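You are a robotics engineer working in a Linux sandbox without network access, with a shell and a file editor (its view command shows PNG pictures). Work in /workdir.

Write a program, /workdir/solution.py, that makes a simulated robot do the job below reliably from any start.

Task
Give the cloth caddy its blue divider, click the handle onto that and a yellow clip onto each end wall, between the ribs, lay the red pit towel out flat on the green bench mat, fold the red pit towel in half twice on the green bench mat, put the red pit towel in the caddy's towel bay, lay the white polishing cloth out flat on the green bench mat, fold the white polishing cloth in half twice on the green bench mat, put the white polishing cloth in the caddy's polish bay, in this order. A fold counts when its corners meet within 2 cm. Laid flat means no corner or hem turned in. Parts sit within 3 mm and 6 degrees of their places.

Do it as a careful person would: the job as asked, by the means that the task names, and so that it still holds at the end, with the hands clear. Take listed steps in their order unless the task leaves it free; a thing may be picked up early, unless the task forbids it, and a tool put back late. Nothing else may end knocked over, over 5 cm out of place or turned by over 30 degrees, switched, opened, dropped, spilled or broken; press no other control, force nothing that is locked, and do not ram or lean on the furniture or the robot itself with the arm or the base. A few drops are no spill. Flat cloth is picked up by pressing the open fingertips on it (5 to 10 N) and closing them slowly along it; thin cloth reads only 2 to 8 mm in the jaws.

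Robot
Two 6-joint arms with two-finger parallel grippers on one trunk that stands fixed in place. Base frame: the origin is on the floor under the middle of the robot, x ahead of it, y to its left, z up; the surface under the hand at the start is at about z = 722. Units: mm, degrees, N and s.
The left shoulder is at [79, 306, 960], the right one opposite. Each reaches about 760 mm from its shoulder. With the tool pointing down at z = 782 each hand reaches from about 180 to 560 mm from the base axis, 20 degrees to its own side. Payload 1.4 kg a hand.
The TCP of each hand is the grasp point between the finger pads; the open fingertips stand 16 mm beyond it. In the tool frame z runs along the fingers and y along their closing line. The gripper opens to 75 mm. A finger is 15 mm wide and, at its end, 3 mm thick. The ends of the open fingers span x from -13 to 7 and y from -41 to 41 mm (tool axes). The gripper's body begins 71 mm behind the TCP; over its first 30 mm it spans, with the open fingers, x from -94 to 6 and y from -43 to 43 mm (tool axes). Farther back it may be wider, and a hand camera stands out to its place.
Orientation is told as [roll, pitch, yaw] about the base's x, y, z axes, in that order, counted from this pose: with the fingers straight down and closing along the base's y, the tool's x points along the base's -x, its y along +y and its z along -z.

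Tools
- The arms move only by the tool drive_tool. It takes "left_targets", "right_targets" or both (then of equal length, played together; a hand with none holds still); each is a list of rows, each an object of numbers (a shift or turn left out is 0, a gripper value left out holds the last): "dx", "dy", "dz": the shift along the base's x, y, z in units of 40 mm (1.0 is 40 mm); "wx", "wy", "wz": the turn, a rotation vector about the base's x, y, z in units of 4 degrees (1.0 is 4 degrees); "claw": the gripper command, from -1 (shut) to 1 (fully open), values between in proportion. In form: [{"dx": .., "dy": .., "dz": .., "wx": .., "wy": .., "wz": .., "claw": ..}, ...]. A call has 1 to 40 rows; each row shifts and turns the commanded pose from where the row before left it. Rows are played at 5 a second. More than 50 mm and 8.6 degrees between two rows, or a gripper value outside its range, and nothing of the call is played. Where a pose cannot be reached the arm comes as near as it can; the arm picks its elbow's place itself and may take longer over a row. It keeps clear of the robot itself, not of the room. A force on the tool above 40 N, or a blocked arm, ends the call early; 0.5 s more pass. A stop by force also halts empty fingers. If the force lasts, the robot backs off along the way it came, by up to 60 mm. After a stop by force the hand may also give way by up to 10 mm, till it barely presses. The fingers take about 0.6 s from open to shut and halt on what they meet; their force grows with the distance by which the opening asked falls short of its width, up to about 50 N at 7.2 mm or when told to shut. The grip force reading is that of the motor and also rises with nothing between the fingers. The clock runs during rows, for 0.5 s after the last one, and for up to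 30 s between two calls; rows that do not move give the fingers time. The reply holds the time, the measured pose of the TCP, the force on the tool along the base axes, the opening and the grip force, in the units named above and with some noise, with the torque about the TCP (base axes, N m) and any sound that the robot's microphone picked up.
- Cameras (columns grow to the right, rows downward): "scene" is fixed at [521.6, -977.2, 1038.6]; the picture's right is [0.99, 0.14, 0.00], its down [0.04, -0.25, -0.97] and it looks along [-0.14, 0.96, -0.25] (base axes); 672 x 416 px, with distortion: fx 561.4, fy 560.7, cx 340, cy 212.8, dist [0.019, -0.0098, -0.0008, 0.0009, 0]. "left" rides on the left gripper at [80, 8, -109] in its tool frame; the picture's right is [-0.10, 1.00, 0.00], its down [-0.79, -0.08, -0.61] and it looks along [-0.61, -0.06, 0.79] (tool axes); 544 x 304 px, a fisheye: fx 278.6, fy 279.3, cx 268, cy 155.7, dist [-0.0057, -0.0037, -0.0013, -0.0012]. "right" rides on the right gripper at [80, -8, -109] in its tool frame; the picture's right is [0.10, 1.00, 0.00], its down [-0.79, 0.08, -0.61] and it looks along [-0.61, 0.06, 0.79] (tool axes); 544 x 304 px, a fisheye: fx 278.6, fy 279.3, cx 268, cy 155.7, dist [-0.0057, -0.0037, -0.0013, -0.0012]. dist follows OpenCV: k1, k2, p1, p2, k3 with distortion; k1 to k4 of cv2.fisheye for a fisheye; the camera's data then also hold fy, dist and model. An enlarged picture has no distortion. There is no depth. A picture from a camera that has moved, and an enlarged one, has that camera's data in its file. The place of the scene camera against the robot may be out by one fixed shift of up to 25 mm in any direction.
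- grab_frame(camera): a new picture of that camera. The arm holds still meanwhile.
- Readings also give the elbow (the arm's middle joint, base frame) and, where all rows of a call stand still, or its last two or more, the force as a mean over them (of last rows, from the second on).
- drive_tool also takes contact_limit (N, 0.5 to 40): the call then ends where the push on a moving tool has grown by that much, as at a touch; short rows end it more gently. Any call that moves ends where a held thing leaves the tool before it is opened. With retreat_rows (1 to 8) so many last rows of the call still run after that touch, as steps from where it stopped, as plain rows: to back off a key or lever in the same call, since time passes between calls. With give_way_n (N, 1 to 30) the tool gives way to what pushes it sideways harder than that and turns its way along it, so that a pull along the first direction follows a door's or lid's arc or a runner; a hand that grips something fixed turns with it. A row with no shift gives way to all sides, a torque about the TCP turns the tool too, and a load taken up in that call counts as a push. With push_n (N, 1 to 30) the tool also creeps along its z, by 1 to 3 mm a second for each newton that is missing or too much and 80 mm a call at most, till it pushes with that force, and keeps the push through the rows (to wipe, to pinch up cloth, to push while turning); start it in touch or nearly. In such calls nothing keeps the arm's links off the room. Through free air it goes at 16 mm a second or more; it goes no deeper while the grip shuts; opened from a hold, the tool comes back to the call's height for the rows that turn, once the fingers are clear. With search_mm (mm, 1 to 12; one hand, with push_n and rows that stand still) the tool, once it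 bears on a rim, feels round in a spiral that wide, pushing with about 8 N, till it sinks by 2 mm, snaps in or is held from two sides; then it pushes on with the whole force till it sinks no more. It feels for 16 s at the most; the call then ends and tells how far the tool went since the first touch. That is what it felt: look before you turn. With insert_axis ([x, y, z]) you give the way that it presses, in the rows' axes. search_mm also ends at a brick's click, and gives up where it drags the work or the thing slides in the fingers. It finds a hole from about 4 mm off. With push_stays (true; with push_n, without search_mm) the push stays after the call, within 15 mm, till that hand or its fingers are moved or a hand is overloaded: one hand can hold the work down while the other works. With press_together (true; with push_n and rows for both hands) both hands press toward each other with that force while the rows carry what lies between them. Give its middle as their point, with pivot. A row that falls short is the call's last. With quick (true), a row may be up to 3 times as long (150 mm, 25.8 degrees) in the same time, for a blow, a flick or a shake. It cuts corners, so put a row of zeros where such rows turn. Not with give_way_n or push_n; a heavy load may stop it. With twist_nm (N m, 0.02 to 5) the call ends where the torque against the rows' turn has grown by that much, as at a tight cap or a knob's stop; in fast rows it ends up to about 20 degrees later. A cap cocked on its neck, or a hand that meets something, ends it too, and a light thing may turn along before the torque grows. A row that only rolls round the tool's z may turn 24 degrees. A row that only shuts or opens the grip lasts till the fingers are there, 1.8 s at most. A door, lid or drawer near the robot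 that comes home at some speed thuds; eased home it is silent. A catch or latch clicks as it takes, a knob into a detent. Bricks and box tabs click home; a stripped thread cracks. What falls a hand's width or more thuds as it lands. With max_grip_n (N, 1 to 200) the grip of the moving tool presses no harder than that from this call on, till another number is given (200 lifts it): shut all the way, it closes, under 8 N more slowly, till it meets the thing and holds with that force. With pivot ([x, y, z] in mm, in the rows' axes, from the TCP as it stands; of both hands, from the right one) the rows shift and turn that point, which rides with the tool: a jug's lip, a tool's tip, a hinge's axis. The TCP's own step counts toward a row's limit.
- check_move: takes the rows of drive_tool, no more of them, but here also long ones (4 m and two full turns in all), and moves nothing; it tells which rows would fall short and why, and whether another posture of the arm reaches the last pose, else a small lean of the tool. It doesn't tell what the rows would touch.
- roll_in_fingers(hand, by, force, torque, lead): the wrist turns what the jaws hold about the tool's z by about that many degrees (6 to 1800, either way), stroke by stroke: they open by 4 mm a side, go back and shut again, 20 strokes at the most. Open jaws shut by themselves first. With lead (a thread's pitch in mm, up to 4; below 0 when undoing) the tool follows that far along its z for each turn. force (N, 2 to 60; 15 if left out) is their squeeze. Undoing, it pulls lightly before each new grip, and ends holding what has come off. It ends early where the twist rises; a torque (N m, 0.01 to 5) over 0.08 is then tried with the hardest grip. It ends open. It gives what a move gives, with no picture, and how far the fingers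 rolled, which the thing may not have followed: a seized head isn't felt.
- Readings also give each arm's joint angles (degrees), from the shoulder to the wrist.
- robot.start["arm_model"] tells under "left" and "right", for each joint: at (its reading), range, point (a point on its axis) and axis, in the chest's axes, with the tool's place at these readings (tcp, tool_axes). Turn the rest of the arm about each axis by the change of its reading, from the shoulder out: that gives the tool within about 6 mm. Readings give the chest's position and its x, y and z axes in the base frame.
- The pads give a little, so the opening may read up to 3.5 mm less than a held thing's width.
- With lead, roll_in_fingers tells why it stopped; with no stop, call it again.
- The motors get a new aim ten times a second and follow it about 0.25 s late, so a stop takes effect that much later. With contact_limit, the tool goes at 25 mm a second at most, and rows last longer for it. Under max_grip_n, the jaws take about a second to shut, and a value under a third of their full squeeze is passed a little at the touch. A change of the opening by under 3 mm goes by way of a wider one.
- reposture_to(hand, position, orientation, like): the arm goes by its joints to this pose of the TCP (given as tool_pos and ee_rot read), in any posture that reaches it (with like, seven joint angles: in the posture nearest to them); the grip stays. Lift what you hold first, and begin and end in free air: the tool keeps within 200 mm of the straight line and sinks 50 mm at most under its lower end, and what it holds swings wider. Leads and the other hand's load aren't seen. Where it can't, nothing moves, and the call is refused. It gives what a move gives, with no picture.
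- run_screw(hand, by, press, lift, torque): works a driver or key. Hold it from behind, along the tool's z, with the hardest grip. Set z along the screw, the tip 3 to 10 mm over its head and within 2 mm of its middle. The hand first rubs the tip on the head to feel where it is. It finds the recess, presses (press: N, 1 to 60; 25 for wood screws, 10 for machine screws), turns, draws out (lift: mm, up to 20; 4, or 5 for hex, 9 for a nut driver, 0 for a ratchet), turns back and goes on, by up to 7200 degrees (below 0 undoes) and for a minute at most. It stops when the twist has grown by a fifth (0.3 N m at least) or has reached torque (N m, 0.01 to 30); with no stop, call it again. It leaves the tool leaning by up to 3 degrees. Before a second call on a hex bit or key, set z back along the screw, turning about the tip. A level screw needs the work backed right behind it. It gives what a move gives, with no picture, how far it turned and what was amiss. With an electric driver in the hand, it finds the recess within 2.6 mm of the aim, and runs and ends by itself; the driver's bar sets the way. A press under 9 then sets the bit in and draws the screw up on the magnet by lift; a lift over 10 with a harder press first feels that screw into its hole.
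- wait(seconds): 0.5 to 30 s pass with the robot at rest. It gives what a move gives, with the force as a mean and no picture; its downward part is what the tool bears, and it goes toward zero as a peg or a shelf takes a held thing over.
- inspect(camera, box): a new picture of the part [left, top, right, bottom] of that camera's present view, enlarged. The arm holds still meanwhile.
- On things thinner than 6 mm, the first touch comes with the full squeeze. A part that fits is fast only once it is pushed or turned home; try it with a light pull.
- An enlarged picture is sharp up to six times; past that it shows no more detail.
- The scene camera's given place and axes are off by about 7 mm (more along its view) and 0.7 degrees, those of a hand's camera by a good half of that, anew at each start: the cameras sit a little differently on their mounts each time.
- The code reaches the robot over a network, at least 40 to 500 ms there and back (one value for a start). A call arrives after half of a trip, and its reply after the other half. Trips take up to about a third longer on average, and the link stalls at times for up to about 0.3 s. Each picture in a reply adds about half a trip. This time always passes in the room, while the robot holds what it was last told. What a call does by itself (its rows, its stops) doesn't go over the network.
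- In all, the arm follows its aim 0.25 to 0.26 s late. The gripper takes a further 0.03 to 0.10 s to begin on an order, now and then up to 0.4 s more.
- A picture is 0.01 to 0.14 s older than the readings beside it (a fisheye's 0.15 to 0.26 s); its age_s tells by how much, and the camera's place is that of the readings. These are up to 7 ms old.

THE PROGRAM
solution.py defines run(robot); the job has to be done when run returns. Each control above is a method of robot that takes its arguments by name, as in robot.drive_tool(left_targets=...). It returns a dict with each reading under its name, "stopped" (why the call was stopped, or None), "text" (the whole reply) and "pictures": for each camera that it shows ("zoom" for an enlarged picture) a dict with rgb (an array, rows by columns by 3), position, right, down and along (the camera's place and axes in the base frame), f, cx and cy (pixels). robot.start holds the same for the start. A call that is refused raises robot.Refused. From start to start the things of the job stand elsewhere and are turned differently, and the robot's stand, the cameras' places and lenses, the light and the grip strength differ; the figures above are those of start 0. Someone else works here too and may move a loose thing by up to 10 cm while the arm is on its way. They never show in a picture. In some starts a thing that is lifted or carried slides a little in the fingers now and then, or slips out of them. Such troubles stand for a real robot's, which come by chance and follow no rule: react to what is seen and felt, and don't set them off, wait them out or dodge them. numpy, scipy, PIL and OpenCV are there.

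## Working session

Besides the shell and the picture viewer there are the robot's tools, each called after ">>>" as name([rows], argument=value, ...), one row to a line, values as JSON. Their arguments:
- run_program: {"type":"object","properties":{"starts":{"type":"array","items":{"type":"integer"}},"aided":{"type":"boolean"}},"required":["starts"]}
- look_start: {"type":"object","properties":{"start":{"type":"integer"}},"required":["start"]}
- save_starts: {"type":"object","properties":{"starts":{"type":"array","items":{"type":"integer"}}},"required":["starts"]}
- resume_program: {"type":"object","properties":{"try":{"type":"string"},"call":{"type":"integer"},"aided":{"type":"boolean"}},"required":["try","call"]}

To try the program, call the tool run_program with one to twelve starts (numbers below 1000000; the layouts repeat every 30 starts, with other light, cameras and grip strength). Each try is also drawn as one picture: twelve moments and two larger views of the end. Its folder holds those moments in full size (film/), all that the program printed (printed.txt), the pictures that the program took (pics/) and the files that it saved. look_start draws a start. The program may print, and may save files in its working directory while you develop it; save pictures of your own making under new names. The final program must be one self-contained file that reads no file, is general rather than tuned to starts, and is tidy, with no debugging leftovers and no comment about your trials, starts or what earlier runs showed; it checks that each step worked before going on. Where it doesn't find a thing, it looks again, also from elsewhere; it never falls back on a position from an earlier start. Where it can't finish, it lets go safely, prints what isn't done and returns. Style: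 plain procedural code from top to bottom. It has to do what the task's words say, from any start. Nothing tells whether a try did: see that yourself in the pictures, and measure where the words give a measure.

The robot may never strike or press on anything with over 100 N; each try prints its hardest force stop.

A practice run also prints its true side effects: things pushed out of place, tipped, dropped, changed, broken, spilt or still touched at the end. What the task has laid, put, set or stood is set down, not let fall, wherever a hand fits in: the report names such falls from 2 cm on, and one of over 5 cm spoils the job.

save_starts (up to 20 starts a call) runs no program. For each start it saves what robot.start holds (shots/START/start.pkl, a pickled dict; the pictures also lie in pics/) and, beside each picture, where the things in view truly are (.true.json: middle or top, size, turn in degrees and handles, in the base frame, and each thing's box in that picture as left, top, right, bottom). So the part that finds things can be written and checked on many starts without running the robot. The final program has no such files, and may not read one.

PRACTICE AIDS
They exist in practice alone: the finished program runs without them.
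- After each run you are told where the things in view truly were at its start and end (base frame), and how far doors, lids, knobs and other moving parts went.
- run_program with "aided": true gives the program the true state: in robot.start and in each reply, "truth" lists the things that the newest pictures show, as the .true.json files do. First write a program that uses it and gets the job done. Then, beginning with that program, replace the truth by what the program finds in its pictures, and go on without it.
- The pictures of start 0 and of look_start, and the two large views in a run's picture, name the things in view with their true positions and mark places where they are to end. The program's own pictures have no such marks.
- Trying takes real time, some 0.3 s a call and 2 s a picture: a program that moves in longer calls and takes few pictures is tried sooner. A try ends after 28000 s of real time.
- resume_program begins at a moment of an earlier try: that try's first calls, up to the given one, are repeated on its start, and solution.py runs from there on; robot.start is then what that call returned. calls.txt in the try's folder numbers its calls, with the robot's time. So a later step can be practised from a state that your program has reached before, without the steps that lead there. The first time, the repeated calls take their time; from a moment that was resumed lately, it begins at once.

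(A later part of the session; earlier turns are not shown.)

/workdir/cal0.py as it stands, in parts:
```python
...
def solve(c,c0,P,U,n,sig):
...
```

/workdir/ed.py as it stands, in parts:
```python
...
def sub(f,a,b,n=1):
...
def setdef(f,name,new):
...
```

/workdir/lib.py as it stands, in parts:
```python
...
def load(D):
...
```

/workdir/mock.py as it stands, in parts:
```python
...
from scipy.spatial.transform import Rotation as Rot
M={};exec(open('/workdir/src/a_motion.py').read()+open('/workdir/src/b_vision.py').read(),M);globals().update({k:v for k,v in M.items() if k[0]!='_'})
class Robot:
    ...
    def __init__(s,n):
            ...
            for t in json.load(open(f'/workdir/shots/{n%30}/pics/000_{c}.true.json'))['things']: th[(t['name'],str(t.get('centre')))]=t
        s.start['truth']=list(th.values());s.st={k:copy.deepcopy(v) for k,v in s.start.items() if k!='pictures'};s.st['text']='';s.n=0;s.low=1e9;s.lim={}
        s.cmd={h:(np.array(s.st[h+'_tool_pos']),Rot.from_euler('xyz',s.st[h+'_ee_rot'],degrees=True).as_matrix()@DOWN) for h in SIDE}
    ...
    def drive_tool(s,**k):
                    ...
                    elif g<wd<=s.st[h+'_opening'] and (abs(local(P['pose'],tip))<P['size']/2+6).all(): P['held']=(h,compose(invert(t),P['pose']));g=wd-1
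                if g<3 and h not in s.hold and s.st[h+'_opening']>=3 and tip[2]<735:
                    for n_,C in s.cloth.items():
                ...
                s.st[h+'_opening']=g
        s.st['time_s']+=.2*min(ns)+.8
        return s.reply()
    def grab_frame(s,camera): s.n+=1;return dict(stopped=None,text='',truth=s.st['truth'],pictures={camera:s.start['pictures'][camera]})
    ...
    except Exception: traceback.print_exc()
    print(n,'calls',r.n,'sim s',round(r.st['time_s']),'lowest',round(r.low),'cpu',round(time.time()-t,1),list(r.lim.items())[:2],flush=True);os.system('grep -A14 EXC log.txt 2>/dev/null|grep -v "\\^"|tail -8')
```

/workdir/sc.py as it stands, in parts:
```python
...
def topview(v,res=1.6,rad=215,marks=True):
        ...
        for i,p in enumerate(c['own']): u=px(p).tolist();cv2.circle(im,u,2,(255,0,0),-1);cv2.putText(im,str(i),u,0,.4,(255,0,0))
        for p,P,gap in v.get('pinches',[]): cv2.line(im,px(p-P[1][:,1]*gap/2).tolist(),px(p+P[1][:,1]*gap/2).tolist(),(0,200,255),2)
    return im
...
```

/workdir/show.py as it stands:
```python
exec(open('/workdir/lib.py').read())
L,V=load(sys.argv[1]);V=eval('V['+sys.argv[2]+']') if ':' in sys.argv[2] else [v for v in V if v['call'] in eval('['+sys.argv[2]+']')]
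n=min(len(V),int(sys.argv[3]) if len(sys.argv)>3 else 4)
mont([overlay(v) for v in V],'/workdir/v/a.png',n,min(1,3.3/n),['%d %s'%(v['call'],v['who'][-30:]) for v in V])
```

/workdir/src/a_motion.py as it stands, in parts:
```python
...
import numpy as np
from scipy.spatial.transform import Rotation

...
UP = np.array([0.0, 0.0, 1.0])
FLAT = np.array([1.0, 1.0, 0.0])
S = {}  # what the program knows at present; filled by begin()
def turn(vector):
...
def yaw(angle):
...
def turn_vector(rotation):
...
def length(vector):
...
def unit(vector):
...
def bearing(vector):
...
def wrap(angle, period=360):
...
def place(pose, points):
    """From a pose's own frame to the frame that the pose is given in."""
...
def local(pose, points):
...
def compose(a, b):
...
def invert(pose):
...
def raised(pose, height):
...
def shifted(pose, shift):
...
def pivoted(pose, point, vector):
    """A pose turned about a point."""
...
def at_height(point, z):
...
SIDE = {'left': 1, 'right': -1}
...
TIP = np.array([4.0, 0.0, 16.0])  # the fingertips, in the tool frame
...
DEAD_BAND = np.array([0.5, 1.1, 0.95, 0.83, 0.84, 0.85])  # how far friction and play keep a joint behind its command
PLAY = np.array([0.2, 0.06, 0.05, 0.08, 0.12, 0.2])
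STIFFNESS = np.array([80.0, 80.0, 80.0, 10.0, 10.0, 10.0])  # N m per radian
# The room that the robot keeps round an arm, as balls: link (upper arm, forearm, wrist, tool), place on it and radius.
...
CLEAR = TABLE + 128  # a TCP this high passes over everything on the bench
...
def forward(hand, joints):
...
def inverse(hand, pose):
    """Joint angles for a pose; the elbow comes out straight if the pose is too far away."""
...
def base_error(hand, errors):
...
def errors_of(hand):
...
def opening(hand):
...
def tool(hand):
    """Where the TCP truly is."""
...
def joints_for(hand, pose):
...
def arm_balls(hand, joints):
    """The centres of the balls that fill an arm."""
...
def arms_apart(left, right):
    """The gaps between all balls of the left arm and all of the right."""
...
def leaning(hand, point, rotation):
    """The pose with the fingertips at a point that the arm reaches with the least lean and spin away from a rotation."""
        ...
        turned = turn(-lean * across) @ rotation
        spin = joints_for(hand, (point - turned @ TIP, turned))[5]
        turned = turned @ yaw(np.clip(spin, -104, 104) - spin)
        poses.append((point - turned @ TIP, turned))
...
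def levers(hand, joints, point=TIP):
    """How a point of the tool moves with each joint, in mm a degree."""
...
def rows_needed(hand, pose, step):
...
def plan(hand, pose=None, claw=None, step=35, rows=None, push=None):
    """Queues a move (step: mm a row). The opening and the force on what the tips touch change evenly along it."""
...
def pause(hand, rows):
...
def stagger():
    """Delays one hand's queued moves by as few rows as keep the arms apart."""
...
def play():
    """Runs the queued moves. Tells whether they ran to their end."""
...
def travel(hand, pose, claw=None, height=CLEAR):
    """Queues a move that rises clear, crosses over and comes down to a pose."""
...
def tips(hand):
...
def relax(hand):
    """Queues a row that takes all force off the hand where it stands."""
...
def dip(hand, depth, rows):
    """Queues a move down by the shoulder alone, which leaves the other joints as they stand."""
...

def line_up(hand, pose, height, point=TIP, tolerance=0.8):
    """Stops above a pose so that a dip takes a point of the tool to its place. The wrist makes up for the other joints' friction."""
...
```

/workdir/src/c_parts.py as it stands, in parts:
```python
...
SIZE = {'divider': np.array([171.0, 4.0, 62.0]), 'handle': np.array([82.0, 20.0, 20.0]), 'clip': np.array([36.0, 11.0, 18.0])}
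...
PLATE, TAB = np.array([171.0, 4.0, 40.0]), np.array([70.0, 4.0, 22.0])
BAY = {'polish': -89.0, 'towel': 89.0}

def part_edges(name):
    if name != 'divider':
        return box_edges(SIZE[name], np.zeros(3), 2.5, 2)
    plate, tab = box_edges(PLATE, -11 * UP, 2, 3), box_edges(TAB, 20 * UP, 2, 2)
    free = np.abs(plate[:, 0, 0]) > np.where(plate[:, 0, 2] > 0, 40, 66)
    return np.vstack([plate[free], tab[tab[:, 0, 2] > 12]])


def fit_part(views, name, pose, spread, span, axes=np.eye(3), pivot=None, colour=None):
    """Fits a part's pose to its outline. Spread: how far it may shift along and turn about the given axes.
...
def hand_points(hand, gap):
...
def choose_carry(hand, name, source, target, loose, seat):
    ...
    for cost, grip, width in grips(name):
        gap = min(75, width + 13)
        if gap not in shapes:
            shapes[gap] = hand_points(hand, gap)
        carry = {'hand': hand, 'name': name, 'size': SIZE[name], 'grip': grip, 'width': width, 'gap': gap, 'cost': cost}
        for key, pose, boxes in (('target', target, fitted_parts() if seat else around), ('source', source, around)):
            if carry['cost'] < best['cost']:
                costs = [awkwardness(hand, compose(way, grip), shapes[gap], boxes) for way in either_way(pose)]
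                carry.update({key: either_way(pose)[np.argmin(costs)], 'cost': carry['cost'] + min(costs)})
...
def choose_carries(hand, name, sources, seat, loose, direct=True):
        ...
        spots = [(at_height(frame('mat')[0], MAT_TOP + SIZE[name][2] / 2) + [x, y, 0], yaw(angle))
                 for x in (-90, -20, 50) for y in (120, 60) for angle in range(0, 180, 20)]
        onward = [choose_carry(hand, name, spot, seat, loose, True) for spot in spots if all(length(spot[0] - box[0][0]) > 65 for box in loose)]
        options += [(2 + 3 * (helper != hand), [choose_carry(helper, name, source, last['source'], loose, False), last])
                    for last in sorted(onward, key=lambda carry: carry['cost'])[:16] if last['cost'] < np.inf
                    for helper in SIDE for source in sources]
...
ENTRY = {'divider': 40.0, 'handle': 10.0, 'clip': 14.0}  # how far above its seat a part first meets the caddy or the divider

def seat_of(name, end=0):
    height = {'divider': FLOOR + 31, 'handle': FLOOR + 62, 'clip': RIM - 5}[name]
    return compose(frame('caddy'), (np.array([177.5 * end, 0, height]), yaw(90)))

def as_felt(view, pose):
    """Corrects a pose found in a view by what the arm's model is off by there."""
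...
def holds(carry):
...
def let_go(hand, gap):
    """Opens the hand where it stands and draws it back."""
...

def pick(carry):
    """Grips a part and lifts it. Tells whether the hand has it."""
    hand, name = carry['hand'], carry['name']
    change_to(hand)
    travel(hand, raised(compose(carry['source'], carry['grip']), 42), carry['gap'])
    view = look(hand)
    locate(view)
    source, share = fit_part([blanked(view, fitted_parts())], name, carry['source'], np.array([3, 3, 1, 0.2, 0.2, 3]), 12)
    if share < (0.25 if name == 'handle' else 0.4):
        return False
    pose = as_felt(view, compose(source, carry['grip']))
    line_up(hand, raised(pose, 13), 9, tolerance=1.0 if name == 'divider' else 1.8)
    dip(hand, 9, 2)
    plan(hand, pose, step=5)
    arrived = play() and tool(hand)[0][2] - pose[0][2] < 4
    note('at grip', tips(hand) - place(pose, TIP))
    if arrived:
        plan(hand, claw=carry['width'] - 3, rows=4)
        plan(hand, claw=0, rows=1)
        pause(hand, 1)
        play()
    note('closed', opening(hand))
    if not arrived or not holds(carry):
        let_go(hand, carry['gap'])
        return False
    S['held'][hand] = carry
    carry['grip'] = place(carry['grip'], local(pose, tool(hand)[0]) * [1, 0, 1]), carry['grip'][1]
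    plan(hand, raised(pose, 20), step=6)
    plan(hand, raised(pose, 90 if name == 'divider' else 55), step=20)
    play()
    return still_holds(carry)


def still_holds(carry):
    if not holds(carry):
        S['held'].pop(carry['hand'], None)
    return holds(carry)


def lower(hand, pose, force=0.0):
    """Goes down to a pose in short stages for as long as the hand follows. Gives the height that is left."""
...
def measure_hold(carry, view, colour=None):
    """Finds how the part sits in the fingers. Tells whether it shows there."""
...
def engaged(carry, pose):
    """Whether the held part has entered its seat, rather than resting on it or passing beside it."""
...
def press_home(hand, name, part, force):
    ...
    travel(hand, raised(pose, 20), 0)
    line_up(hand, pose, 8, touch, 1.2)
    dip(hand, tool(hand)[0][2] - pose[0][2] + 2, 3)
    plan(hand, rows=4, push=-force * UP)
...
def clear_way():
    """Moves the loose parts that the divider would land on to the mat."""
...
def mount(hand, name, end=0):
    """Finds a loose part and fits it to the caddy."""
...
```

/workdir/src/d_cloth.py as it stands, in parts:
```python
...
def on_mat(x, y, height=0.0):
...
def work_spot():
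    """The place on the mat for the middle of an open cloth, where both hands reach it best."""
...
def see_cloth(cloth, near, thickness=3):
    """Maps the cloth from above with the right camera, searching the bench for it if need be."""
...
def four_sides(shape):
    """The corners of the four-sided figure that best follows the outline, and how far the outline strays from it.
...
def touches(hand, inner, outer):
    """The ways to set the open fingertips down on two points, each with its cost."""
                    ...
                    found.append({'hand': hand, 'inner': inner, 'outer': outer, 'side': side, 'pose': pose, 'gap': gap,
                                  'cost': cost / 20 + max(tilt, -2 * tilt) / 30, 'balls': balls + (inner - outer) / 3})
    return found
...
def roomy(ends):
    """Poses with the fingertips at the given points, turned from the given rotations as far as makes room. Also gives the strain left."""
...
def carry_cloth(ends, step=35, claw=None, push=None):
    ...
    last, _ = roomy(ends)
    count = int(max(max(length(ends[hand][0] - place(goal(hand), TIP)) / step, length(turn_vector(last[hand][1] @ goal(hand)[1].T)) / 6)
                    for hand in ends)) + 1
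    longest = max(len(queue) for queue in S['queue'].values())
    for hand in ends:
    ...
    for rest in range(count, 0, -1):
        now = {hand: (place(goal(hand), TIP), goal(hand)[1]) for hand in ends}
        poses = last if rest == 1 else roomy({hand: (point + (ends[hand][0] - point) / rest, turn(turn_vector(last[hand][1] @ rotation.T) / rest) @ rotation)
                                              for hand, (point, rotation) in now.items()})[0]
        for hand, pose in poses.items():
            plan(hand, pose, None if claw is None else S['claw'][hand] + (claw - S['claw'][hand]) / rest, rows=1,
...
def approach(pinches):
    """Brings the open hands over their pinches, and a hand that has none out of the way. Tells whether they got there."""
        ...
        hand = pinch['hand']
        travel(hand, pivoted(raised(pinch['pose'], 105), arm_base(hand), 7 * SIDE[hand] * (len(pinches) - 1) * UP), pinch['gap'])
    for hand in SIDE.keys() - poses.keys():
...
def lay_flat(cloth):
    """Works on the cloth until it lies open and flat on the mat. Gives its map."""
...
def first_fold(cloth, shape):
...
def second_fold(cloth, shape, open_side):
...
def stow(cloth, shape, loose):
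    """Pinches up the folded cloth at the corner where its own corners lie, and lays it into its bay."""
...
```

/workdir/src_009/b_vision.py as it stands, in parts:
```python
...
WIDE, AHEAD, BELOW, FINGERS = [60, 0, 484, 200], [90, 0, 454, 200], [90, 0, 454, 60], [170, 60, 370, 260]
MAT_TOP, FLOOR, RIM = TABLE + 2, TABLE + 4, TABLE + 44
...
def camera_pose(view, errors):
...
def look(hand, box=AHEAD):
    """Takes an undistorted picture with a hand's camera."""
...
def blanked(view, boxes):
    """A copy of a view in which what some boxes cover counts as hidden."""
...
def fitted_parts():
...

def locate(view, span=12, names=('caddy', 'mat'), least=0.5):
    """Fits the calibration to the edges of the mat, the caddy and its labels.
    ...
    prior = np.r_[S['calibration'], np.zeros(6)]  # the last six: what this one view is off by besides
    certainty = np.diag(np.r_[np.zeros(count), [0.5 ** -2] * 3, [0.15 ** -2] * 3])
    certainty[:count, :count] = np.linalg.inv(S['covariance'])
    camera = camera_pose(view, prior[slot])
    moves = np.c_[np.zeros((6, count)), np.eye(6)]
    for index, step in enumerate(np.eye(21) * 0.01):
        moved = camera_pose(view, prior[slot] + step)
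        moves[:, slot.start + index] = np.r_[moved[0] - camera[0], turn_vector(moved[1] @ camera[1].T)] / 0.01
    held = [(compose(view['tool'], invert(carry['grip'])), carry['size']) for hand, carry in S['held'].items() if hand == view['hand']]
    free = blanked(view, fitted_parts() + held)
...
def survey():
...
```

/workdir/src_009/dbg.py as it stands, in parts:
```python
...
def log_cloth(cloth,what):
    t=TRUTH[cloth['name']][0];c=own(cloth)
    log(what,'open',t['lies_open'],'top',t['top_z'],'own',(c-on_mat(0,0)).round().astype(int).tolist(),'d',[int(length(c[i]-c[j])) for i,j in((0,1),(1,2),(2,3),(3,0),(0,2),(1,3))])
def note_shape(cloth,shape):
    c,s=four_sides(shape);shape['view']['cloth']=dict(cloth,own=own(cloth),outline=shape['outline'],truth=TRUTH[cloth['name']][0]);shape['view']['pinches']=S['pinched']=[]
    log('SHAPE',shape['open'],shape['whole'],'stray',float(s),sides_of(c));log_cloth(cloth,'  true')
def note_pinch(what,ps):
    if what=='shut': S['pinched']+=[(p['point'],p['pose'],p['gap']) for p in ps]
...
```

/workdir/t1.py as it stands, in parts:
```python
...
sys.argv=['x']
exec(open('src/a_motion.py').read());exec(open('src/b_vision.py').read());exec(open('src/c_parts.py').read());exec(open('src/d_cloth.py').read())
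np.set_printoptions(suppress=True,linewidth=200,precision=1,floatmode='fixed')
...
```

```bash
cd /workdir && python3 show.py runs/009_start10 137,148,151 3; for s in 17 29 51; do echo $s; grep -v "locate\|fingertips\| line \|spot" runs/009_start$s/log.txt | grep "=====\|EXC\|END\|Error\|carry\|above\|released" | cut -c1-130 | tail -22; done
```

```text
17
207 above handle felt [ 3.9 -1.5 12.4] true [ 5.9 -2.9 14.0] 0.0 2
224 above handle felt [ 3.0 -0.7 13.4] true [ 5.9 -1.9 15.0] 0.0 2
236 above handle felt [-0.0 -0.3 11.2] true [ 1.9 -0.9 13.0] 0.0 2
240 released handle felt 0 true [-0.1  0.1  0.0] 0.0 0
240 ===== clip -1 378.2
245 carry left clip cost 0.0 w 11.0 tilt -0.0 [-3.0  0.0 -4.0] [332.8  93.1 761.0]
257 above clip felt [ 2.0 -2.1 18.1] true [ 3.4 -2.1 18.0] 1.0 1
267 above clip felt [ 0.8 -1.6 18.0] true [ 2.4 -1.1 18.0] 1.0 1
277 above clip felt [ 2.3 -1.6 19.3] true [ 3.4 -1.1 19.0] 0.0 1
281 released clip felt 0 true [ 0.4 -0.1  0.0] 0.0 0
281 ===== clip 1 447.5
286 carry left clip cost 2.0 w 11.0 tilt 16.0 [-0.7  0.0 -4.5] [395.2 -56.3 733.0]
286 carry left clip cost 10.31 w 36.0 tilt 50.0 [ 0.0 11.3 -2.4] [687.1  93.5 761.0]
311 carry left clip cost 10.37 w 36.0 tilt 50.0 [ 0.0 11.3 -2.4] [687.5  91.9 761.0]
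330 carry left clip cost 10.36 w 36.0 tilt 50.0 [ 0.0 11.3 -2.4] [687.5  92.0 761.0]
350 carry left clip cost 10.34 w 36.0 tilt 50.0 [ 0.0 11.3 -2.4] [687.4  92.0 761.0]
368 carry left clip cost 10.33 w 36.0 tilt 50.0 [ 0.0 11.3 -2.4] [687.4  92.0 761.0]
375 EXC Traceback (most recent call last):
    log('=====',n,e,S['reply']['time_s']);mount(h,n,e)
    raise RuntimeError(f'the {name} could not be picked up and fitted')
RuntimeError: the clip could not be picked up and fitted
375 END sim 628.4 real 975.05 cpu 15.17
29
37 ===== divider 0 71.2
40 carry right divider cost 1.37 w 70.0 tilt 48.0 [ 0.0  3.9 14.4] [509.5  46.6 757.0]
56 carry right divider cost 1.47 w 70.0 tilt 48.0 [ 0.0  3.9 14.4] [510.2  46.4 757.0]
66 carry right divider cost 1.5 w 70.0 tilt 51.0 [ 0.0  4.3 14.6] [510.7  46.3 757.0]
80 above divider felt [-0.1  1.6 48.2] true [-1.0  1.1 48.0] 0.0 1
91 released divider felt 0 true [-0.0 -0.9  0.0] 0.0 0
96 ===== handle 0 176.2
101 carry left handle cost 2.24 w 20.0 tilt 16.0 [-0.7  0.0 -4.5] [511.3  47.4 788.0]
121 above handle felt [ 0.1 -0.5 14.7] true [ 3.4  2.8 16.0] 0.0 1
134 above handle felt [ 1.0 -1.1 15.0] true [ 3.4  2.8 15.0] 0.0 2
146 above handle felt [ 1.9 -0.5 15.0] true [ 5.4  3.8 16.0] 0.0 1
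158 above handle felt [ 1.7 -1.6 15.1] true [ 4.4  2.8 15.0] 0.0 2
175 above handle felt [-0.2  0.8 13.7] true [ 2.4  4.8 15.0] 1.0 1
188 above handle felt [ 1.7 -1.4 15.5] true [ 4.4  2.8 16.0] 0.0 2
205 above handle felt [ 0.7 -0.2 12.4] true [ 3.4  3.8 13.0] 0.0 2
    log('=====',n,e,S['reply']['time_s']);mount(h,n,e)
    raise RuntimeError(f'the {name} does not go into its place')
RuntimeError: the handle does not go into its place
210 END sim 385.5 real 619.82 cpu 5.79
51
34 ===== divider 0 54.8
37 carry right divider cost 0.0 w 70.0 tilt 36.0 [ 0.0  2.3 13.8] [409.5  40.8 757.0]
52 above divider felt [ 0.4  0.8 43.5] true [ 1.0  0.0 43.0] 1.0 0
59 released divider felt 0 true [ 0.0 -1.0  0.0] 0.0 0
64 ===== handle 0 98.6
69 carry left handle cost 0.0 w 20.0 tilt -0.0 [-3.0  0.0 -4.0] [409.7  41.0 788.0]
80 carry left handle cost 0.0 w 20.0 tilt -0.0 [-3.0  0.0 -4.0] [409.8  41.2 788.0]
92 carry left handle cost 0.0 w 20.0 tilt -0.0 [-3.0  0.0 -4.0] [409.7  41.4 788.0]
103 carry left handle cost 0.0 w 20.0 tilt -0.0 [-3.0  0.0 -4.0] [409.6  41.6 788.0]
114 carry left handle cost 0.0 w 20.0 tilt -0.0 [-3.0  0.0 -4.0] [409.5  41.6 788.0]
120 EXC Traceback (most recent call last):
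    log('=====',n,e,S['reply']['time_s']);mount(h,n,e)
    raise RuntimeError(f'the {name} could not be picked up and fitted')
RuntimeError: the handle could not be picked up and fitted
120 END sim 186.3 real 315.8 cpu 5.18
```

View /workdir/v/a.png

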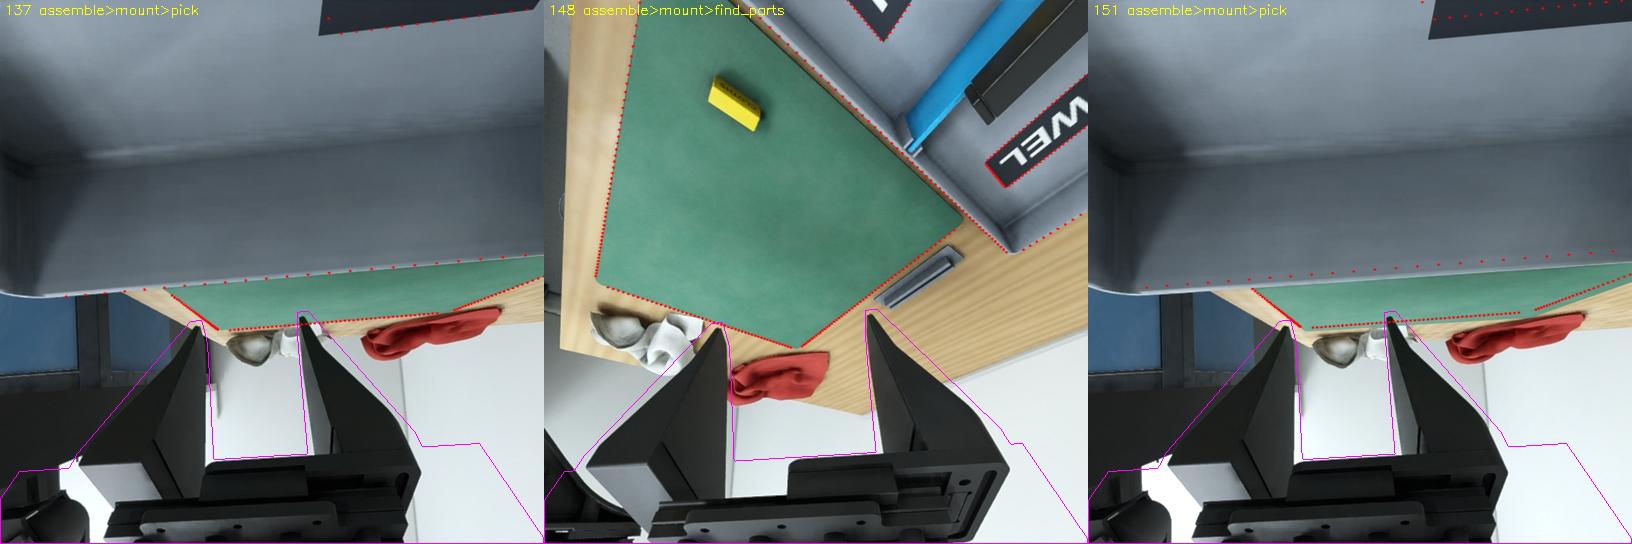

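```bash
cd /workdir && grep -v "locate\|fingertips\|spot\|fit clip" runs/009_start51/log.txt | sed -n '/===== handle/,$p' | cut -c1-110 | head -24; python3 - <<'E'
from ed import *
s=open('src/a_motion.py').read();i=s.index('def line_up(')
open('src/a_motion.py','w').write(s[:i]+'''def hover(hand, pose, height):
    """Queues a move to where a dip by a height ends in a pose."""
    target = joints_for(hand, pose)
    target[1] += height / levers(hand, target)[1, 2]
    plan(hand, compose(base_error(hand, errors_of(hand)), forward(hand, target)), step=7)
    pause(hand, 1)


def line_up(hand, pose, point=TIP, tolerance=0.9):
    """Lets the wrist make up for the other joints' friction, until a dip would take a point of the tool to its place in a pose.

    Tells whether it stood nearly right from the first."""
    target = joints_for(hand, pose)
    lever = levers(hand, target, point)
    sway = length(lever - lever[1] * lever[:, 2:] / lever[1, 2])
    urge, misses = np.zeros(6), []
    while play() and len(misses) < 7:
        joints = joints_for(hand, tool(hand))
        steps = np.linalg.solve(lever[[1, 3, 4]].T, (target - joints) @ lever)[1:]
        misses.append((np.abs(steps) * sway[3:5]).max())
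        note('line', steps * sway[3:5])
        if misses[-1] <= tolerance + 0.3 * (len(misses) == 1):
            return len(misses) == 1
        for joint, step in zip((3, 4), steps):
            if abs(step) * sway[joint] > tolerance:
                way = np.sign(step)
                urge[joint] = urge[joint] * 1.3 + 0.14 * way if urge[joint] * way > 0 else 0.01 * way
                S['lead'][hand][joint] = way * DEAD_BAND[joint]
                S['trim'][hand][joint] = np.clip(joints[joint] + step + urge[joint] - S['goal'][hand][joint], -3.5, 3.5)
        pause(hand, 1)
    return False


''')
# joint play as part of what one view may be off by
sub('b_vision.py','''    certainty = np.diag(np.r_[np.zeros(count), [0.5 ** -2] * 3, [0.15 ** -2] * 3])
    certainty[:count, :count] = np.linalg.inv(S['covariance'])
''','''    certainty = np.linalg.inv(block_diag(S['covariance'], view_spread(view)))
''')
sub('b_vision.py','''        moved = camera_pose(view, prior[slot] + step)
        moves[:, slot.start + index] = np.r_[moved[0] - camera[0], turn_vector(moved[1] @ camera[1].T)] / 0.01
''','''        moves[:, slot.start + index] = motion_between(camera, camera_pose(view, prior[slot] + step)) / 0.01
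''')
sub('b_vision.py','''def locate(''','''def motion_between(first, second):
    return np.r_[second[0] - first[0], turn_vector(second[1] @ first[1].T)]


def view_spread(view):
    """The covariance of the camera's shift and turn that the play in the joints leaves open."""
    hand = view['hand']
    cameras = [compose(forward(hand, inverse(hand, view['read']) + step), S['mount'][hand]) for step in np.eye(7, 6, -1) * RATTLE]
    motions = np.array([motion_between(cameras[0], camera) for camera in cameras[1:]])
    return motions.T @ motions + np.diag([0.3] * 3 + [0.08] * 3) ** 2


def locate(''')
sub('a_motion.py','''STIFFNESS =''','''RATTLE = np.array([0.2, 0.1, 0.1, 0.25, 0.3, 0.3])
STIFFNESS =''')
sub('a_motion.py','from scipy.spatial','from scipy.linalg import block_diag\nfrom scipy.spatial')
setdef('c_parts.py','part_edges','''
def part_edges(name):
    """A part's edges, drawn in a little for their rounding."""
    if name != 'divider':
        return box_edges(SIZE[name] - 0.55, np.zeros(3), 2.5, 2)
    plate, tab = box_edges(PLATE - 0.55, -11 * UP, 2, 3), box_edges(TAB - 0.55, 20 * UP, 2, 2)
    free = np.abs(plate[:, 0, 0]) > np.where(plate[:, 0, 2] > 0, 40, 66)
    return np.vstack([plate[free], tab[tab[:, 0, 2] > 12]])
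''')
sub('c_parts.py','''        gap = min(75, width + 13)
        if gap not in shapes:
            shapes[gap] = hand_points(hand, gap)
''','''        gap = min(75, width + 15)
        if gap not in shapes:
            shapes[gap] = hand_points(hand, gap)
        body = shapes[gap] if grip[1][2, 2] < -0.8 or name == 'divider' else np.vstack([shapes[gap], np.linspace(TIP, S['mount'][hand][0], 20)[2:]])
''')
sub('c_parts.py',"compose(way, grip), shapes[gap], boxes)","compose(way, grip), body, boxes)")
sub('c_parts.py',"for x in (-90, -20, 50) for y in (120, 60)","for x in (-90, -20, 50, 110) for y in (120, 60, 0)")
sub('c_parts.py',"key=lambda carry: carry['cost'])[:16]","key=lambda carry: carry['cost'])[:24]")
setdef('c_parts.py','pick','''
def pick(carry):
    """Grips a part and lifts it. Tells whether the hand has it."""
    hand, name, source = carry['hand'], carry['name'], carry['source']
    depth = SIZE[name][2] / 2 - place(carry['grip'], [7, 0, TIP[2]])[2]
    change_to(hand)
    travel(hand, raised(compose(source, carry['grip']), depth + 26), carry['gap'])
    for glance in range(4):
        view = look(hand)
        locate(view)
        source, share = fit_part([blanked(view, fitted_parts())], name, source, np.array([3, 3, 0.3, 0.1, 0.1, 3]), 12)
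        if share < (0.25 if name == 'handle' else 0.4):
            if not glance:
                return False
            break
        pose = as_felt(view, compose(source, carry['grip']))
        if not glance:
            hover(hand, raised(pose, depth), 9)
        if line_up(hand, raised(pose, depth), tolerance=1.0 if name == 'divider' else 1.7) and glance:
            break
    note_truth('before grip', name, compose(invert(frame('caddy')), source), tips(hand) - place(pose, TIP))
    dip(hand, max(2, tips(hand)[2] - place(pose, TIP)[2] - depth + 2), 2)
    plan(hand, pose, step=5)
    arrived = play() and tool(hand)[0][2] - pose[0][2] < min(4.5, depth - 2)
    note('at grip', tips(hand) - place(pose, TIP), S['reply'][hand + '_wrist_force'])
    if arrived:
        plan(hand, claw=carry['width'] - 3, rows=4)
        plan(hand, claw=0, rows=1)
        pause(hand, 1)
        play()
    note('closed', opening(hand))
    if not arrived or not holds(carry):
        let_go(hand, carry['gap'])
        return False
    S['held'][hand] = carry
    carry['grip'] = place(carry['grip'], local(pose, tool(hand)[0]) * [1, 0, 1]), carry['grip'][1]
    plan(hand, raised(pose, 20), step=6)
    plan(hand, raised(pose, 90 if name == 'divider' else 55), step=20)
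    play()
    return still_holds(carry)
''')
setdef('c_parts.py','wiggle','')
setdef('c_parts.py','insert','''
def line_up_over(carry, seat):
    """Lines the held part up over a seat by sight. Gives the tool's pose for the seat, or None if the caddy had moved away."""
    hand, entry = carry['hand'], ENTRY[carry['name']]
    for glance in range(5):
        view = look(hand, WIDE)
        if not caddy_in_place(view):
            return None
        pose = as_felt(view, compose(compose(frame('caddy'), seat), carry['grip']))
        if not glance:
            hover(hand, raised(pose, entry), 7)
        if line_up(hand, raised(pose, entry), local(carry['grip'], -carry['size'][2] / 2 * UP)) and glance:
            break
    return pose


def insert(carry):
    """Puts the held part into its seat and lets go of it. Tells whether it got that far."""
    hand, name, entry = carry['hand'], carry['name'], ENTRY[carry['name']]
    seat, snaps = compose(invert(frame('caddy')), carry['target']), S['snaps']
    for index, offset in enumerate(SEARCH):
        if name == 'handle' and index % 4 == 0:  # it is too glossy to be measured against the caddy
            travel(hand, sight_pose(hand, place(frame('mat'), [-50, 60, MAT_TOP]), 200, slant=0.5))
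            measure_hold(carry, look(hand, FINGERS), 'not green')
        travel(hand, raised(compose(compose(frame('caddy'), seat), carry['grip']), entry + 16), height=CLEAR + 25 * (name == 'divider'))
        if name != 'handle':
            measure_hold(carry, look(hand, AHEAD if name == 'divider' else FINGERS))
        pose = line_up_over(carry, shifted(seat, np.r_[offset, 0]))
        if not still_holds(carry):
            return False
        if not pose:
            continue
        note_truth('above', name, seat, tips(hand) - place(pose, TIP) + np.r_[offset, 0])
        dip(hand, tool(hand)[0][2] - pose[0][2] - entry + 6, 4)
        play()
        note_truth('dipped', name, seat, tips(hand) - place(pose, TIP) + np.r_[offset, 0])
        left = lower(hand, pose)
        for force in (5,) if name == 'divider' else (7, 13):
            if engaged(carry, pose) and S['snaps'] == snaps:
                left = lower(hand, pose, force)
                note_truth('pushed', name, seat, tips(hand) - place(pose, TIP))
        if S['snaps'] > snaps or engaged(carry, pose) and left < 12:
            let_go(hand, carry['gap'])
            note_truth('released', name, seat, 0)
            return True
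        relax(hand)
        plan(hand, raised(tool(hand), entry + 14 - left), step=8)
        play()
        loosen('caddy', 2)
    raise RuntimeError(f'the {name} does not go into its place')
''')
sub('c_parts.py','''

def seat_of(''','''SEARCH = [(0, 0), (0, 0), (-1.8, -1), (1.8, 1), (0, 0), (-1.8, 1.8), (1.8, -1.8), (-3.3, -1.5), (3.3, 1.5), (0, -2.5), (0, 2.5)]


def seat_of(''')
sub('c_parts.py',"    line_up(hand, pose, 8, touch, 1.2)\n","    hover(hand, pose, 8)\n    line_up(hand, pose, touch, 1.2)\n")
# debug notes
s=open('src/dbg.py').read();i=s.index('def note_pinch')
open('src/dbg.py','w').write(s[:i]+'''RNG=np.random.default_rng(START)
def rel(p): return (np.array(p)-on_mat(0,0)).round().astype(int).tolist()
def note_pressed(*a): pass
def note_scene(): S['robot'].grab_frame(camera='scene')
def note_pinch(what,ps):
    if what=='shut': S['pinched']+=[(p['inner'],p['outer']) for p in ps]
    for p in ps:
        h=p['hand'];o=unit((p['outer']-p['inner'])*FLAT);d=tips(h)-p['inner']
        if what=='shut': log(what,h,'open',opening(h),'tilt',round(np.degrees(np.arccos(min(1,-p['pose'][1][2,2])))),'dir',round(bearing(o)),'off',np.array([d@o,np.cross(o,d)[2],tips(h)[2]-724]),'Fz',S['reply'][h+'_wrist_force'][2])
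    if what!='shut': log(what,[opening(p['hand']) for p in ps],rel(own(S['cloth'])))
def note_held(what,ps,*a): log(what,[(rel(tips(p['hand'])),opening(p['hand'])) for p in ps],'own',rel(own(S['cloth'])),*a)
def note_tips(cloth,ts):
    c=own(cloth)
    for t in ts:
        d=length((c-t['point'])*FLAT);t['id']=int(d.argmin()) if d.min()<24 else -1
    log('tips',[(t['id'],round(float(t['likeness']),1)) for t in ts])
def note_pair(a,b):
    return V.get('oracle',0)*((a['id']>=0)+(b['id']>=0)+2*(min(a['id'],b['id'])>=0 and (a['id']-b['id'])%2)-1)
def note_style(p,line):
    o=unit(p['outer']-p['inner']);w={'along':line,'across':np.cross(line,UP),'diag':p['inward'],'trans':np.cross(p['inward'],UP)}[V['style']]
    return 5*(1-(o@w)**2)
def note_attempt(n,shape):
    if 'draw' in V: V['draw'](n,shape)
''')
sub('dbg.py',"c,s=four_sides(shape);","S['cloth']=cloth;c,s=four_sides(shape);")
sub('dbg.py',"int(length(c[i]-c[j]))","int(length((c[i]-c[j])*FLAT))")
s=open('sc.py').read().replace("for p,P,gap in v.get('pinches',[]): cv2.line(im,px(p-P[1][:,1]*gap/2).tolist(),px(p+P[1][:,1]*gap/2).tolist(),(0,200,255),2)","for p,q in v.get('pinches',[]): cv2.line(im,px(p).tolist(),px(q).tolist(),(0,200,255),2)")
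open('sc.py','w').write(s)
s=open('mock.py').read()
s=s.replace("""        s.st['time_s']+=.2*min(ns)+.8
""","""          B={h:arm_balls(h,inverse(h,s.cmd[h])) for h in SIDE};who='>'.join([x.name for x in traceback.extract_stack()][3:-3])
          for nm,val,lim in(('arms',arms_apart(B['left'],B['right']).min(),14),('beam',min(map(trunk_room,B.values())),5)):
            if val<s.near.get((nm,who),(lim,))[0]: s.near[nm,who]=(round(val),s.n+1,i)
        s.st['time_s']+=.2*min(ns)+.8
""").replace("s.lim={}","s.lim={};s.near={}").replace("list(r.lim.items())[:2]","list(r.lim.items())[:2],r.near").replace("tip[2]<735","tip[2]<740")
open('mock.py','w').write(s)
E
cat > src/e7.py <<'E'
LIMIT=1600
RED=dict(name='red pit towel',colour='red',side=260.,bay='towel');WHITE=dict(name='white polishing cloth',colour='white',side=250.,bay='polish')
PLAN={2:(RED,dict(fold='hem',fs='along',fold2='two',stow='two',fr='plain')),
      3:(RED,dict(fold='drape',fold2='one',stow='corner',fr='plain',tug=4)),
      25:(RED,dict(fold='along',fold2='two',stow='side',fr='iron',h2=4)),
      18:(RED,dict(fold='hem',fs='trans',fold2='drape',stow='two',fr='iron',h2=10,tug=0.5)),
      6:(WHITE,dict(fold='drape',fold2='two',stow='two',fr='plain')),
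      4:(WHITE,dict(fold='hem',fs='along',fold2='one',stow='side',fr='iron',tug=4)),
      24:(WHITE,dict(fold='drape',fold2='drape',stow='corner',fr='plain',h2=4,tug=0.5)),
      5:(WHITE,dict(fold='hem',fs='along',fold2='two',stow='two',fr='plain',h2=10)),
      7:(WHITE,dict(fold='along',fold2='two',stow='corner',fr='iron'))}
def assemble():
    clear_way();change_to('right');calibrate_on('right', 'caddy', [(190, -20, 40)], False)
    for h,n,e in(('right','divider',0),('left','handle',0),('left','clip',-1),('left','clip',1)):
        log('=====',n,e,S['reply']['time_s']);mount(h,n,e)
def draw(n,shape):
    if shape['open']>.7: V.update(style=RNG.choice(['along','across','diag','trans']),span=RNG.choice([27,35]),margin=RNG.choice([3,6]),release=RNG.choice(['plain','iron']),stroke=RNG.choice([0,15]),height=RNG.choice([12,22]))
    else: V.update(style=RNG.choice(['across','diag']),span=36,margin=7,release='iron',stroke=10,height=14)
    log('--- op',n,S['reply']['time_s'],*[V[k] for k in('style','span','margin','release','stroke','height')])
def close_ups(points):
    for p in points:
        travel('right',sight_pose('right',p,210,slant=.1),75);look('right')
def main(robot):
    begin(robot);survey()
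    if START not in PLAN: return assemble()
    cloth,v=PLAN[START];V.update(v,tries=7,oracle=1,draw=draw);S['cloth']=cloth
    S['holder']=((on_mat(190,75,30),np.eye(3)),np.array([30.,180,64]))
    S['fitted']=[((np.array([0,0,746.]),yaw(90)),PLATE),((np.array([0,0,777.]),yaw(90)),TAB),((np.array([0,0,788.]),yaw(90)),SIZE['handle'])]
    if START in(2,6,5):
        p=work_spot();t=touches('right',p,p+36*NORTH)[0];approach([t])
        for f in(0,3,6): plan('right',t['pose'],rows=3,push=-f*UP);play();log('bare',f,tips('right')-p,S['reply']['right_wrist_force'])
        relax('right')
    try: shape=lay_flat(cloth)
    except RuntimeError as e:
        log(e);shape=see_cloth(cloth,work_spot())
        if shape['open']<.8: return
    log('===== fold',S['reply']['time_s'],V['fold']);V.update(style=V.get('fs'),span=30,margin=4,release=V['fr'],stroke=4)
    for i in range(2):
        side=first_fold(cloth,shape);shape=see_cloth(cloth,work_spot()-60*EAST,10)
        if shape['open']<.75: break
    c,_=four_sides(shape);close_ups([c[0],c[3]] if side[0]>0 else [c[1],c[2]])
    c=own(cloth);c=c[np.argsort(c[:,1])]
    for a,b in(c[:2],c[2:]):
        if a[2]<b[2]: a,b=b,a
        d=(b-a)*FLAT
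        if 7<length(d)<45 and a[2]-b[2]>4: log('tug',rel(a),d);tug(at_height(a+16*unit(shape['middle']-a),MAT_TOP+5),d)
    shape=see_cloth(cloth,shape['middle'],10)
    log('===== fold2',S['reply']['time_s'],V['fold2'])
    for i in range(2):
        way=second_fold(cloth,shape,side);shape=see_cloth(cloth,shape['middle']+(50*way if way is not None else 0),18)
        if shape['open']<.42: break
    note_scene();close_ups([own(cloth).mean(0)])
    log('===== stow',S['reply']['time_s'],V['stow'])
    stow(cloth,shape,own(cloth).mean(0)-shape['middle']);park('right')
    travel('left',sight_pose('left',place(frame('caddy'),[BAY[cloth['bay']],0,FLOOR]),260),75);stagger();look('left');note_cloth(cloth,'stowed')
E
./build.sh e7 && timeout 560 python3 mock.py 2 25 24 10 2>&1 | cut -c1-900
```

```text
64 ===== handle 0 98.6
69 fit handle 0.81 err [ 0.3  0.2 -0.6] -0.36 tilt 0 0.01
69 carry left handle cost 0.0 w 20.0 tilt -0.0 [-3.0  0.0 -4.0] [409.7  41.0 788.0]
72 fit handle 0.78 err [ 1.1  0.3 -2.6] -0.83 tilt 0 0.11
73 line [-0.8  0.4]
74 at grip [ 3.6 -1.8 19.7]
74 closed 32.5
80 fit handle 0.81 err [ 0.2 -0.1 -0.5] -0.22 tilt 0 0.01
80 carry left handle cost 0.0 w 20.0 tilt -0.0 [-3.0  0.0 -4.0] [409.8  41.2 788.0]
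83 fit handle 0.85 err [ 0.9  0.5 -2.7] 0.57 tilt 0 0.15
84 line [-2.2  0.1]
85 line [-0.7  0.2]
86 at grip [ 3.7 -3.1 20.0]
86 closed 33.1
92 fit handle 0.8 err [ 0.1  0.0 -0.5] -0.24 tilt 0 0.01
92 carry left handle cost 0.0 w 20.0 tilt -0.0 [-3.0  0.0 -4.0] [409.7  41.4 788.0]
95 fit handle 0.78 err [ 0.6  0.7 -2.2] 1.34 tilt 0 0.01
96 line [-1.2 -0.4]
97 at grip [ 3.2 -2.4 19.5]
97 closed 33.3
103 fit handle 0.8 err [ 0.2 -0.1 -0.6] -0.11 tilt 0 0.01
103 carry left handle cost 0.0 w 20.0 tilt -0.0 [-3.0  0.0 -4.0] [409.6  41.6 788.0]
106 fit handle 0.82 err [ 0.5  0.7 -2.2] 1.38 tilt 0 0.0
107 line [-0.1 -0.4]
2 calls 103 sim s 251 lowest 724 cpu 12.7 [('survey>calibrate_on>look>look', (22, 'left', [-29.0, 47.0, 46.0, 87.0, 90.0, 23.0])), ('lay_flat>drag_out>lay>carried', (37, 'right', [31.0, -7.0, 93.0, 79.0, 85.0, 125.0]))] {('arms', 'stow>carried'): (9, 97, 15), ('arms', 'look>look'): (12, 101, 2)}
25 calls 98 sim s 230 lowest 723 cpu 9.9 [('lay_flat>drag_out>pinch_up>approach', (30, 'right', [-32.0, 68.0, 30.0, 67.0, 74.0, -41.0])), ('first_fold>fold_by_ridge>pinch_up>approach', (62, 'left', [-51.0, 71.0, 29.0, 57.0, 54.0, -52.0]))] {('arms', 'second_fold>fold_by_hem>pinch_up>approach'): (13, 78, 18), ('arms', 'second_fold>fold_by_hem>pinch_up'): (8, 79, 11)}
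24 calls 101 sim s 238 lowest 723 cpu 11.9 [('first_fold>fold_by_ridge>pinch_up>approach', (63, 'left', [-33.0, 70.0, 29.0, 67.0, 106.0, 41.0])), ('second_fold>fold_by_ridge>lay>carried', (84, 'right', [1.0, 32.0, 123.0, 16.0, 68.0, 125.0]))] {('arms', 'second_fold>fold_by_ridge>pinch_up'): (7, 80, 11)}
10 calls 189 sim s 337 lowest 725 cpu 14.2 [] {}
    if START not in PLAN: return assemble()
  File "/workdir/solution.py", line 1993, in assemble
    log('=====',n,e,S['reply']['time_s']);mount(h,n,e)
  File "/workdir/solution.py", line 1275, in mount
    sources, loose = find_parts(hand, name)
  File "/workdir/solution.py", line 940, in find_parts
    raise RuntimeError(f'no loose {name} was found standing upright')
RuntimeError: no loose clip was found standing upright
```

```bash
cd /workdir && python3 - <<'E'
from ed import *
sub('a_motion.py','''        spin = joints_for(hand, (point - turned @ TIP, turned))[5]
''','''        spin = S['goal'][hand][5] + wrap(joints_for(hand, (point - turned @ TIP, turned))[5] - S['goal'][hand][5])
''')
sub('d_cloth.py','''        now = {hand: (place(goal(hand), TIP), goal(hand)[1]) for hand in ends}
        poses = last if rest == 1 else roomy({hand: (point + (ends[hand][0] - point) / rest, turn(turn_vector(last[hand][1] @ rotation.T) / rest) @ rotation)
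                                              for hand, (point, rotation) in now.items()})[0]
''','''        poses = last if rest == 1 else roomy({hand: (((rest - 1) * place(goal(hand), TIP) + ends[hand][0]) / rest,
                                                     pose_at(hand, ((rest - 1) * S['goal'][hand] + joints_for(hand, last[hand])) / rest)[1]) for hand in ends})[0]
''')
sub('d_cloth.py','''    count = int(max(max(length(ends[hand][0] - place(goal(hand), TIP)) / step, length(turn_vector(last[hand][1] @ goal(hand)[1].T)) / 6)
                    for hand in ends)) + 1
''','''    count = max(rows_needed(hand, last[hand], step) for hand in ends)
''')
setdef('a_motion.py','goal','''
def pose_at(hand, joints):
    return compose(base_error(hand, errors_of(hand)), forward(hand, joints))


def goal(hand):
    """Where the TCP will be after the moves planned so far."""
    return pose_at(hand, S['goal'][hand])
''')
sub('a_motion.py',"compose(base_error(hand, errors_of(hand)), forward(hand, target)), step=7","pose_at(hand, target), step=7")
sub('d_cloth.py',"pivoted(raised(pinch['pose'], 105), arm_base","pivoted(leaning(hand, pinch['inner'] + 105 * UP, pinch['pose'][1]), arm_base")
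sub('d_cloth.py',"balls + (inner - outer) / 3","balls + (inner - outer) * [0.6, 0.6, 0]")
E
grep -v "locate\|fingertips\| line \|spot" /tmp/mock_start10/log.txt | sed -n '/===== clip 1/,$p' | cut -c1-150 | head -20; python3 -c "
import pickle;s=pickle.load(open('shots/0/start.pkl','rb'));print([j['range'] for j in s['arm_model']['left']['joints']] if 'joints' in s['arm_model']['left'] else s['arm_model']['left'])"; cat t6.py | head -40; grep -h "out of reach" runs/00*/log.txt runs/00*/printed.txt 2>/dev/null| grep -v "other arm\|robot's body" | cut -c1-220 | head
```

```text
105 ===== clip 1 177.2
110 fit clip 1.0 err [-0.3  0.6  0.2] -2.01 tilt 0 0.0
110 carry right clip cost 0.0 w 11.0 tilt -0.0 [-3.0  0.0 -4.0] [ 348.0 -161.9  733.0]
110 carry left clip cost 9.88 w 36.0 tilt 50.0 [ 0.0 11.3 -2.4] [638.6  46.8 761.0]
113 fit clip 0.92 err [ 0.4 -0.1  0.3] -1.38 tilt 0 0.0
115 fit clip 0.85 err [ 0.3 -0.1  0.3] -1.79 tilt 0 0.01
115 before grip clip felt [ 3.3  4.7 23.0] true [-0.3  0.1 -0.3] 33.0 0
116 at grip [0.3 1.3 1.5] [0.7, 1.0, -0.6]
117 closed 10.0
120 fit clip 0.64 err [ 0.3 -0.8  2.2] -1.5 tilt 0 0.95
125 fit clip 0.62 err [-1.2  1.6  0.3] 0.56 tilt 0 0.01
127 fit clip 0.88 err [-3.0  2.2  0.7] 1.08 tilt 0 0.01
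127 before grip clip felt [ 2.6 -3.3 21.7] true [ 3.0 -2.2 -0.7] -29.29 0
128 at grip [-1.1  0.4 -0.8] [-0.6, -0.2, -0.4]
129 closed 35.0
132 fit clip 1.0 err [-3.3  0.8  0.6] 1.11 tilt 0 1.7
135 above clip felt [ 2.3 -0.4 21.3] true [ 5.5 -0.6 20.8] -1.04 0
136 dipped clip felt [-0.6  1.0 10.5] true [ 2.7  0.7 10.1] -1.07 0
137 lower 0.0 [ 1.9 -0.2  2.3] [-0.6, -0.2, -0.4]
138 lower 0.0 [ 2.5 -0.6  2.0] [-0.6, -0.2, -0.4]
{'at': [-18.08, 25.7, 0.0, 81.67, 71.99, 90.64, -17.37], 'range': [[-148.0, 173.0], [-88.0, 118.0], [0.0, 0.0], [2.0, 175.0], [-88.0, 88.0], [2.0, 178.0], [-118.0, 118.0]], 'point': [[60.0, 300.0, -40.9], [79.0, 306.2, 0.0], [79.0, 306.2, 0.0], [187.8, 341.7, 237.9], [427.2, 419.8, 222.0], [465.5, 432.4, 148.5], [428.2, 420.6, 112.7]], 'axis': [[0.0, 0.0, -1.0], [-0.3103, 0.9506, 0.0], [0.0, 0.0, 0.0], [-0.3103, 0.9506, 0.0], [-0.3103, 0.9506, 0.0], [0.9506, 0.3103, 0.0113], [-0.0073, -0.014, 0.9999]], 'slides': [False, False, False, False, False, False, False], 'tcp': [385.2, 421.9, -18.6], 'tool_axes': [[-0.9999, -0.0124, -0.0075], [-0.0125, 0.9998, 0.014], [0.0073, 0.014, -0.9999]]}
exec(open('t1.py').read())
from collections import Counter
D=pickle.load(open('coll.pkl','rb'))
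def frames(hand,j):
    R0=yaw(j[0]);p=arm_base(hand)+20*R0[:,0];out=[]
    for l,a in((264,j[1]),(252.2,j[1]+j[2]-13.77),(74,j[1]+j[2]+j[3])):
        R=R0@turn([0,a,0]);p=p+l*R[:,2];out.append(np.c_[R,p])
    p,R=forward(hand,j);return np.array(out+[np.c_[R,p]])
two=lambda q:[frames(h,q[h]) for h in SIDE]
edge=lambda d:{h:d[3][h]+.6*(d[2][0][h]-d[3][h]) for h in SIDE}
A=np.array([two(edge(d)) for d in D if 'other' in d[0] and d[2]])
F=np.array([two(q) for d in D for q in d[2]])
def fit(init,seed=0):
    link=np.array([b[0] for b in init]);x=np.array([b[1:] for b in init],float);x0=x.copy()
    def dist(P):
        M=P[:,:,link];c=np.einsum('nhkij,kj->nhki',M[...,:3],x[:,:3])+M[...,3]
        v=c[:,0,:,None]-c[:,1,None];n=length(v);return n-x[:,3]-x[:,3,None],v/n[...,None],M
    Fa=F[dist(F)[0].min((1,2))<55];P=np.r_[A,Fa];isb=np.arange(len(P))<len(A);m=0;s=0
    for it in range(500):
        T=max(1.5,12*(1-it/300));d,u,M=dist(P);dm=d.min((1,2));w=np.exp(-(d-dm[:,None,None])/T);w/=w.sum((1,2),keepdims=True)
        g=np.clip(np.where(isb,dm,np.minimum(dm,0)),-8,12);w*=g[:,None,None]
        G=np.c_[np.einsum('nki,nkij->kj',(w[...,None]*u).sum(2),M[:,0,...,:3])-np.einsum('nki,nkij->kj',(w[...,None]*u).sum(1),M[:,1,...,:3]),-w.sum((0,1))-w.sum((0,2))]+.03*(x-x0)
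        m=.8*m+.2*G;s=.95*s+.05*G*G;x-=max(.1,1-it/450)*m/(np.sqrt(s)+2)
    d=dist(A)[0];print(np.percentile(d.min((1,2)),[2,10,25,50,75,90,98]),np.sort(dist(Fa)[0].min((1,2)))[:40:5])
    c=Counter(k for i in d.reshape(len(d),-1).argmin(1) for k in divmod(int(i),len(x)))
    for k in range(len(x)): print(link[k],x[k],c[k])

M=[(0,0,0,10,70),(0,0,0,-100,52),(1,-35,0,-200,58),(1,-35,0,-140,42),(1,-35,0,-80,40),(1,0,0,0,54),(1,29,0,28,43),(2,-67,0,-4,38),(2,-25,0,0,38),(2,20,0,-10,40),
(3,-44,0,-110,36),(3,-90,50,-68,15),(3,-90,-50,-68,15),(3,-80,0,-76,22),(3,-12,63,-66,11),(3,-12,-63,-66,11),(3,84,0,-124,17),(3,40,0,-112,12),(3,-35,45,-22,14),(3,-35,-45,-22,14),(3,-4,0,-4,36)]
M=np.array(M,float);link=M[:,0].astype(int);x=M[:,1:]
def cen(P): Q=P[...,link,:,:];return np.einsum('...kij,kj->...ki',Q[...,:3],x[:,:3])+Q[...,3]
def dist(P): c=cen(P);return (length(c[:,0,:,None]-c[:,1,None])-x[:,3]-x[:,3,None]).min((1,2))
pc=[0,2,10,25,50,75,90,98,100]
print(np.percentile(dist(A),pc),np.sort(dist(F))[:60:5])
B=cen(np.array([frames(d[1],edge(d)[d[1]]) for d in D if 'body' in d[0] and d[2]]));Fb=cen(np.unique(F.reshape(-1,4,3,4),axis=0));Fb=Fb[Fb[...,0].min(1)<260]
from scipy.optimize import least_squares
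def body(c,p,arg=0):
    b=np.stack([c[...,0]-p[0],np.abs(c[...,1])-p[1],np.abs(c[...,2]-p[2])-p[3]],-1)
    d=np.c_[length(np.maximum(b,0))+np.minimum(b.max(-1),0)-x[:,3],length(c[...,:2]-[p[5],0])-p[4]-x[:,3]]
    return d.argmin(1) if arg else d.min(1)
```

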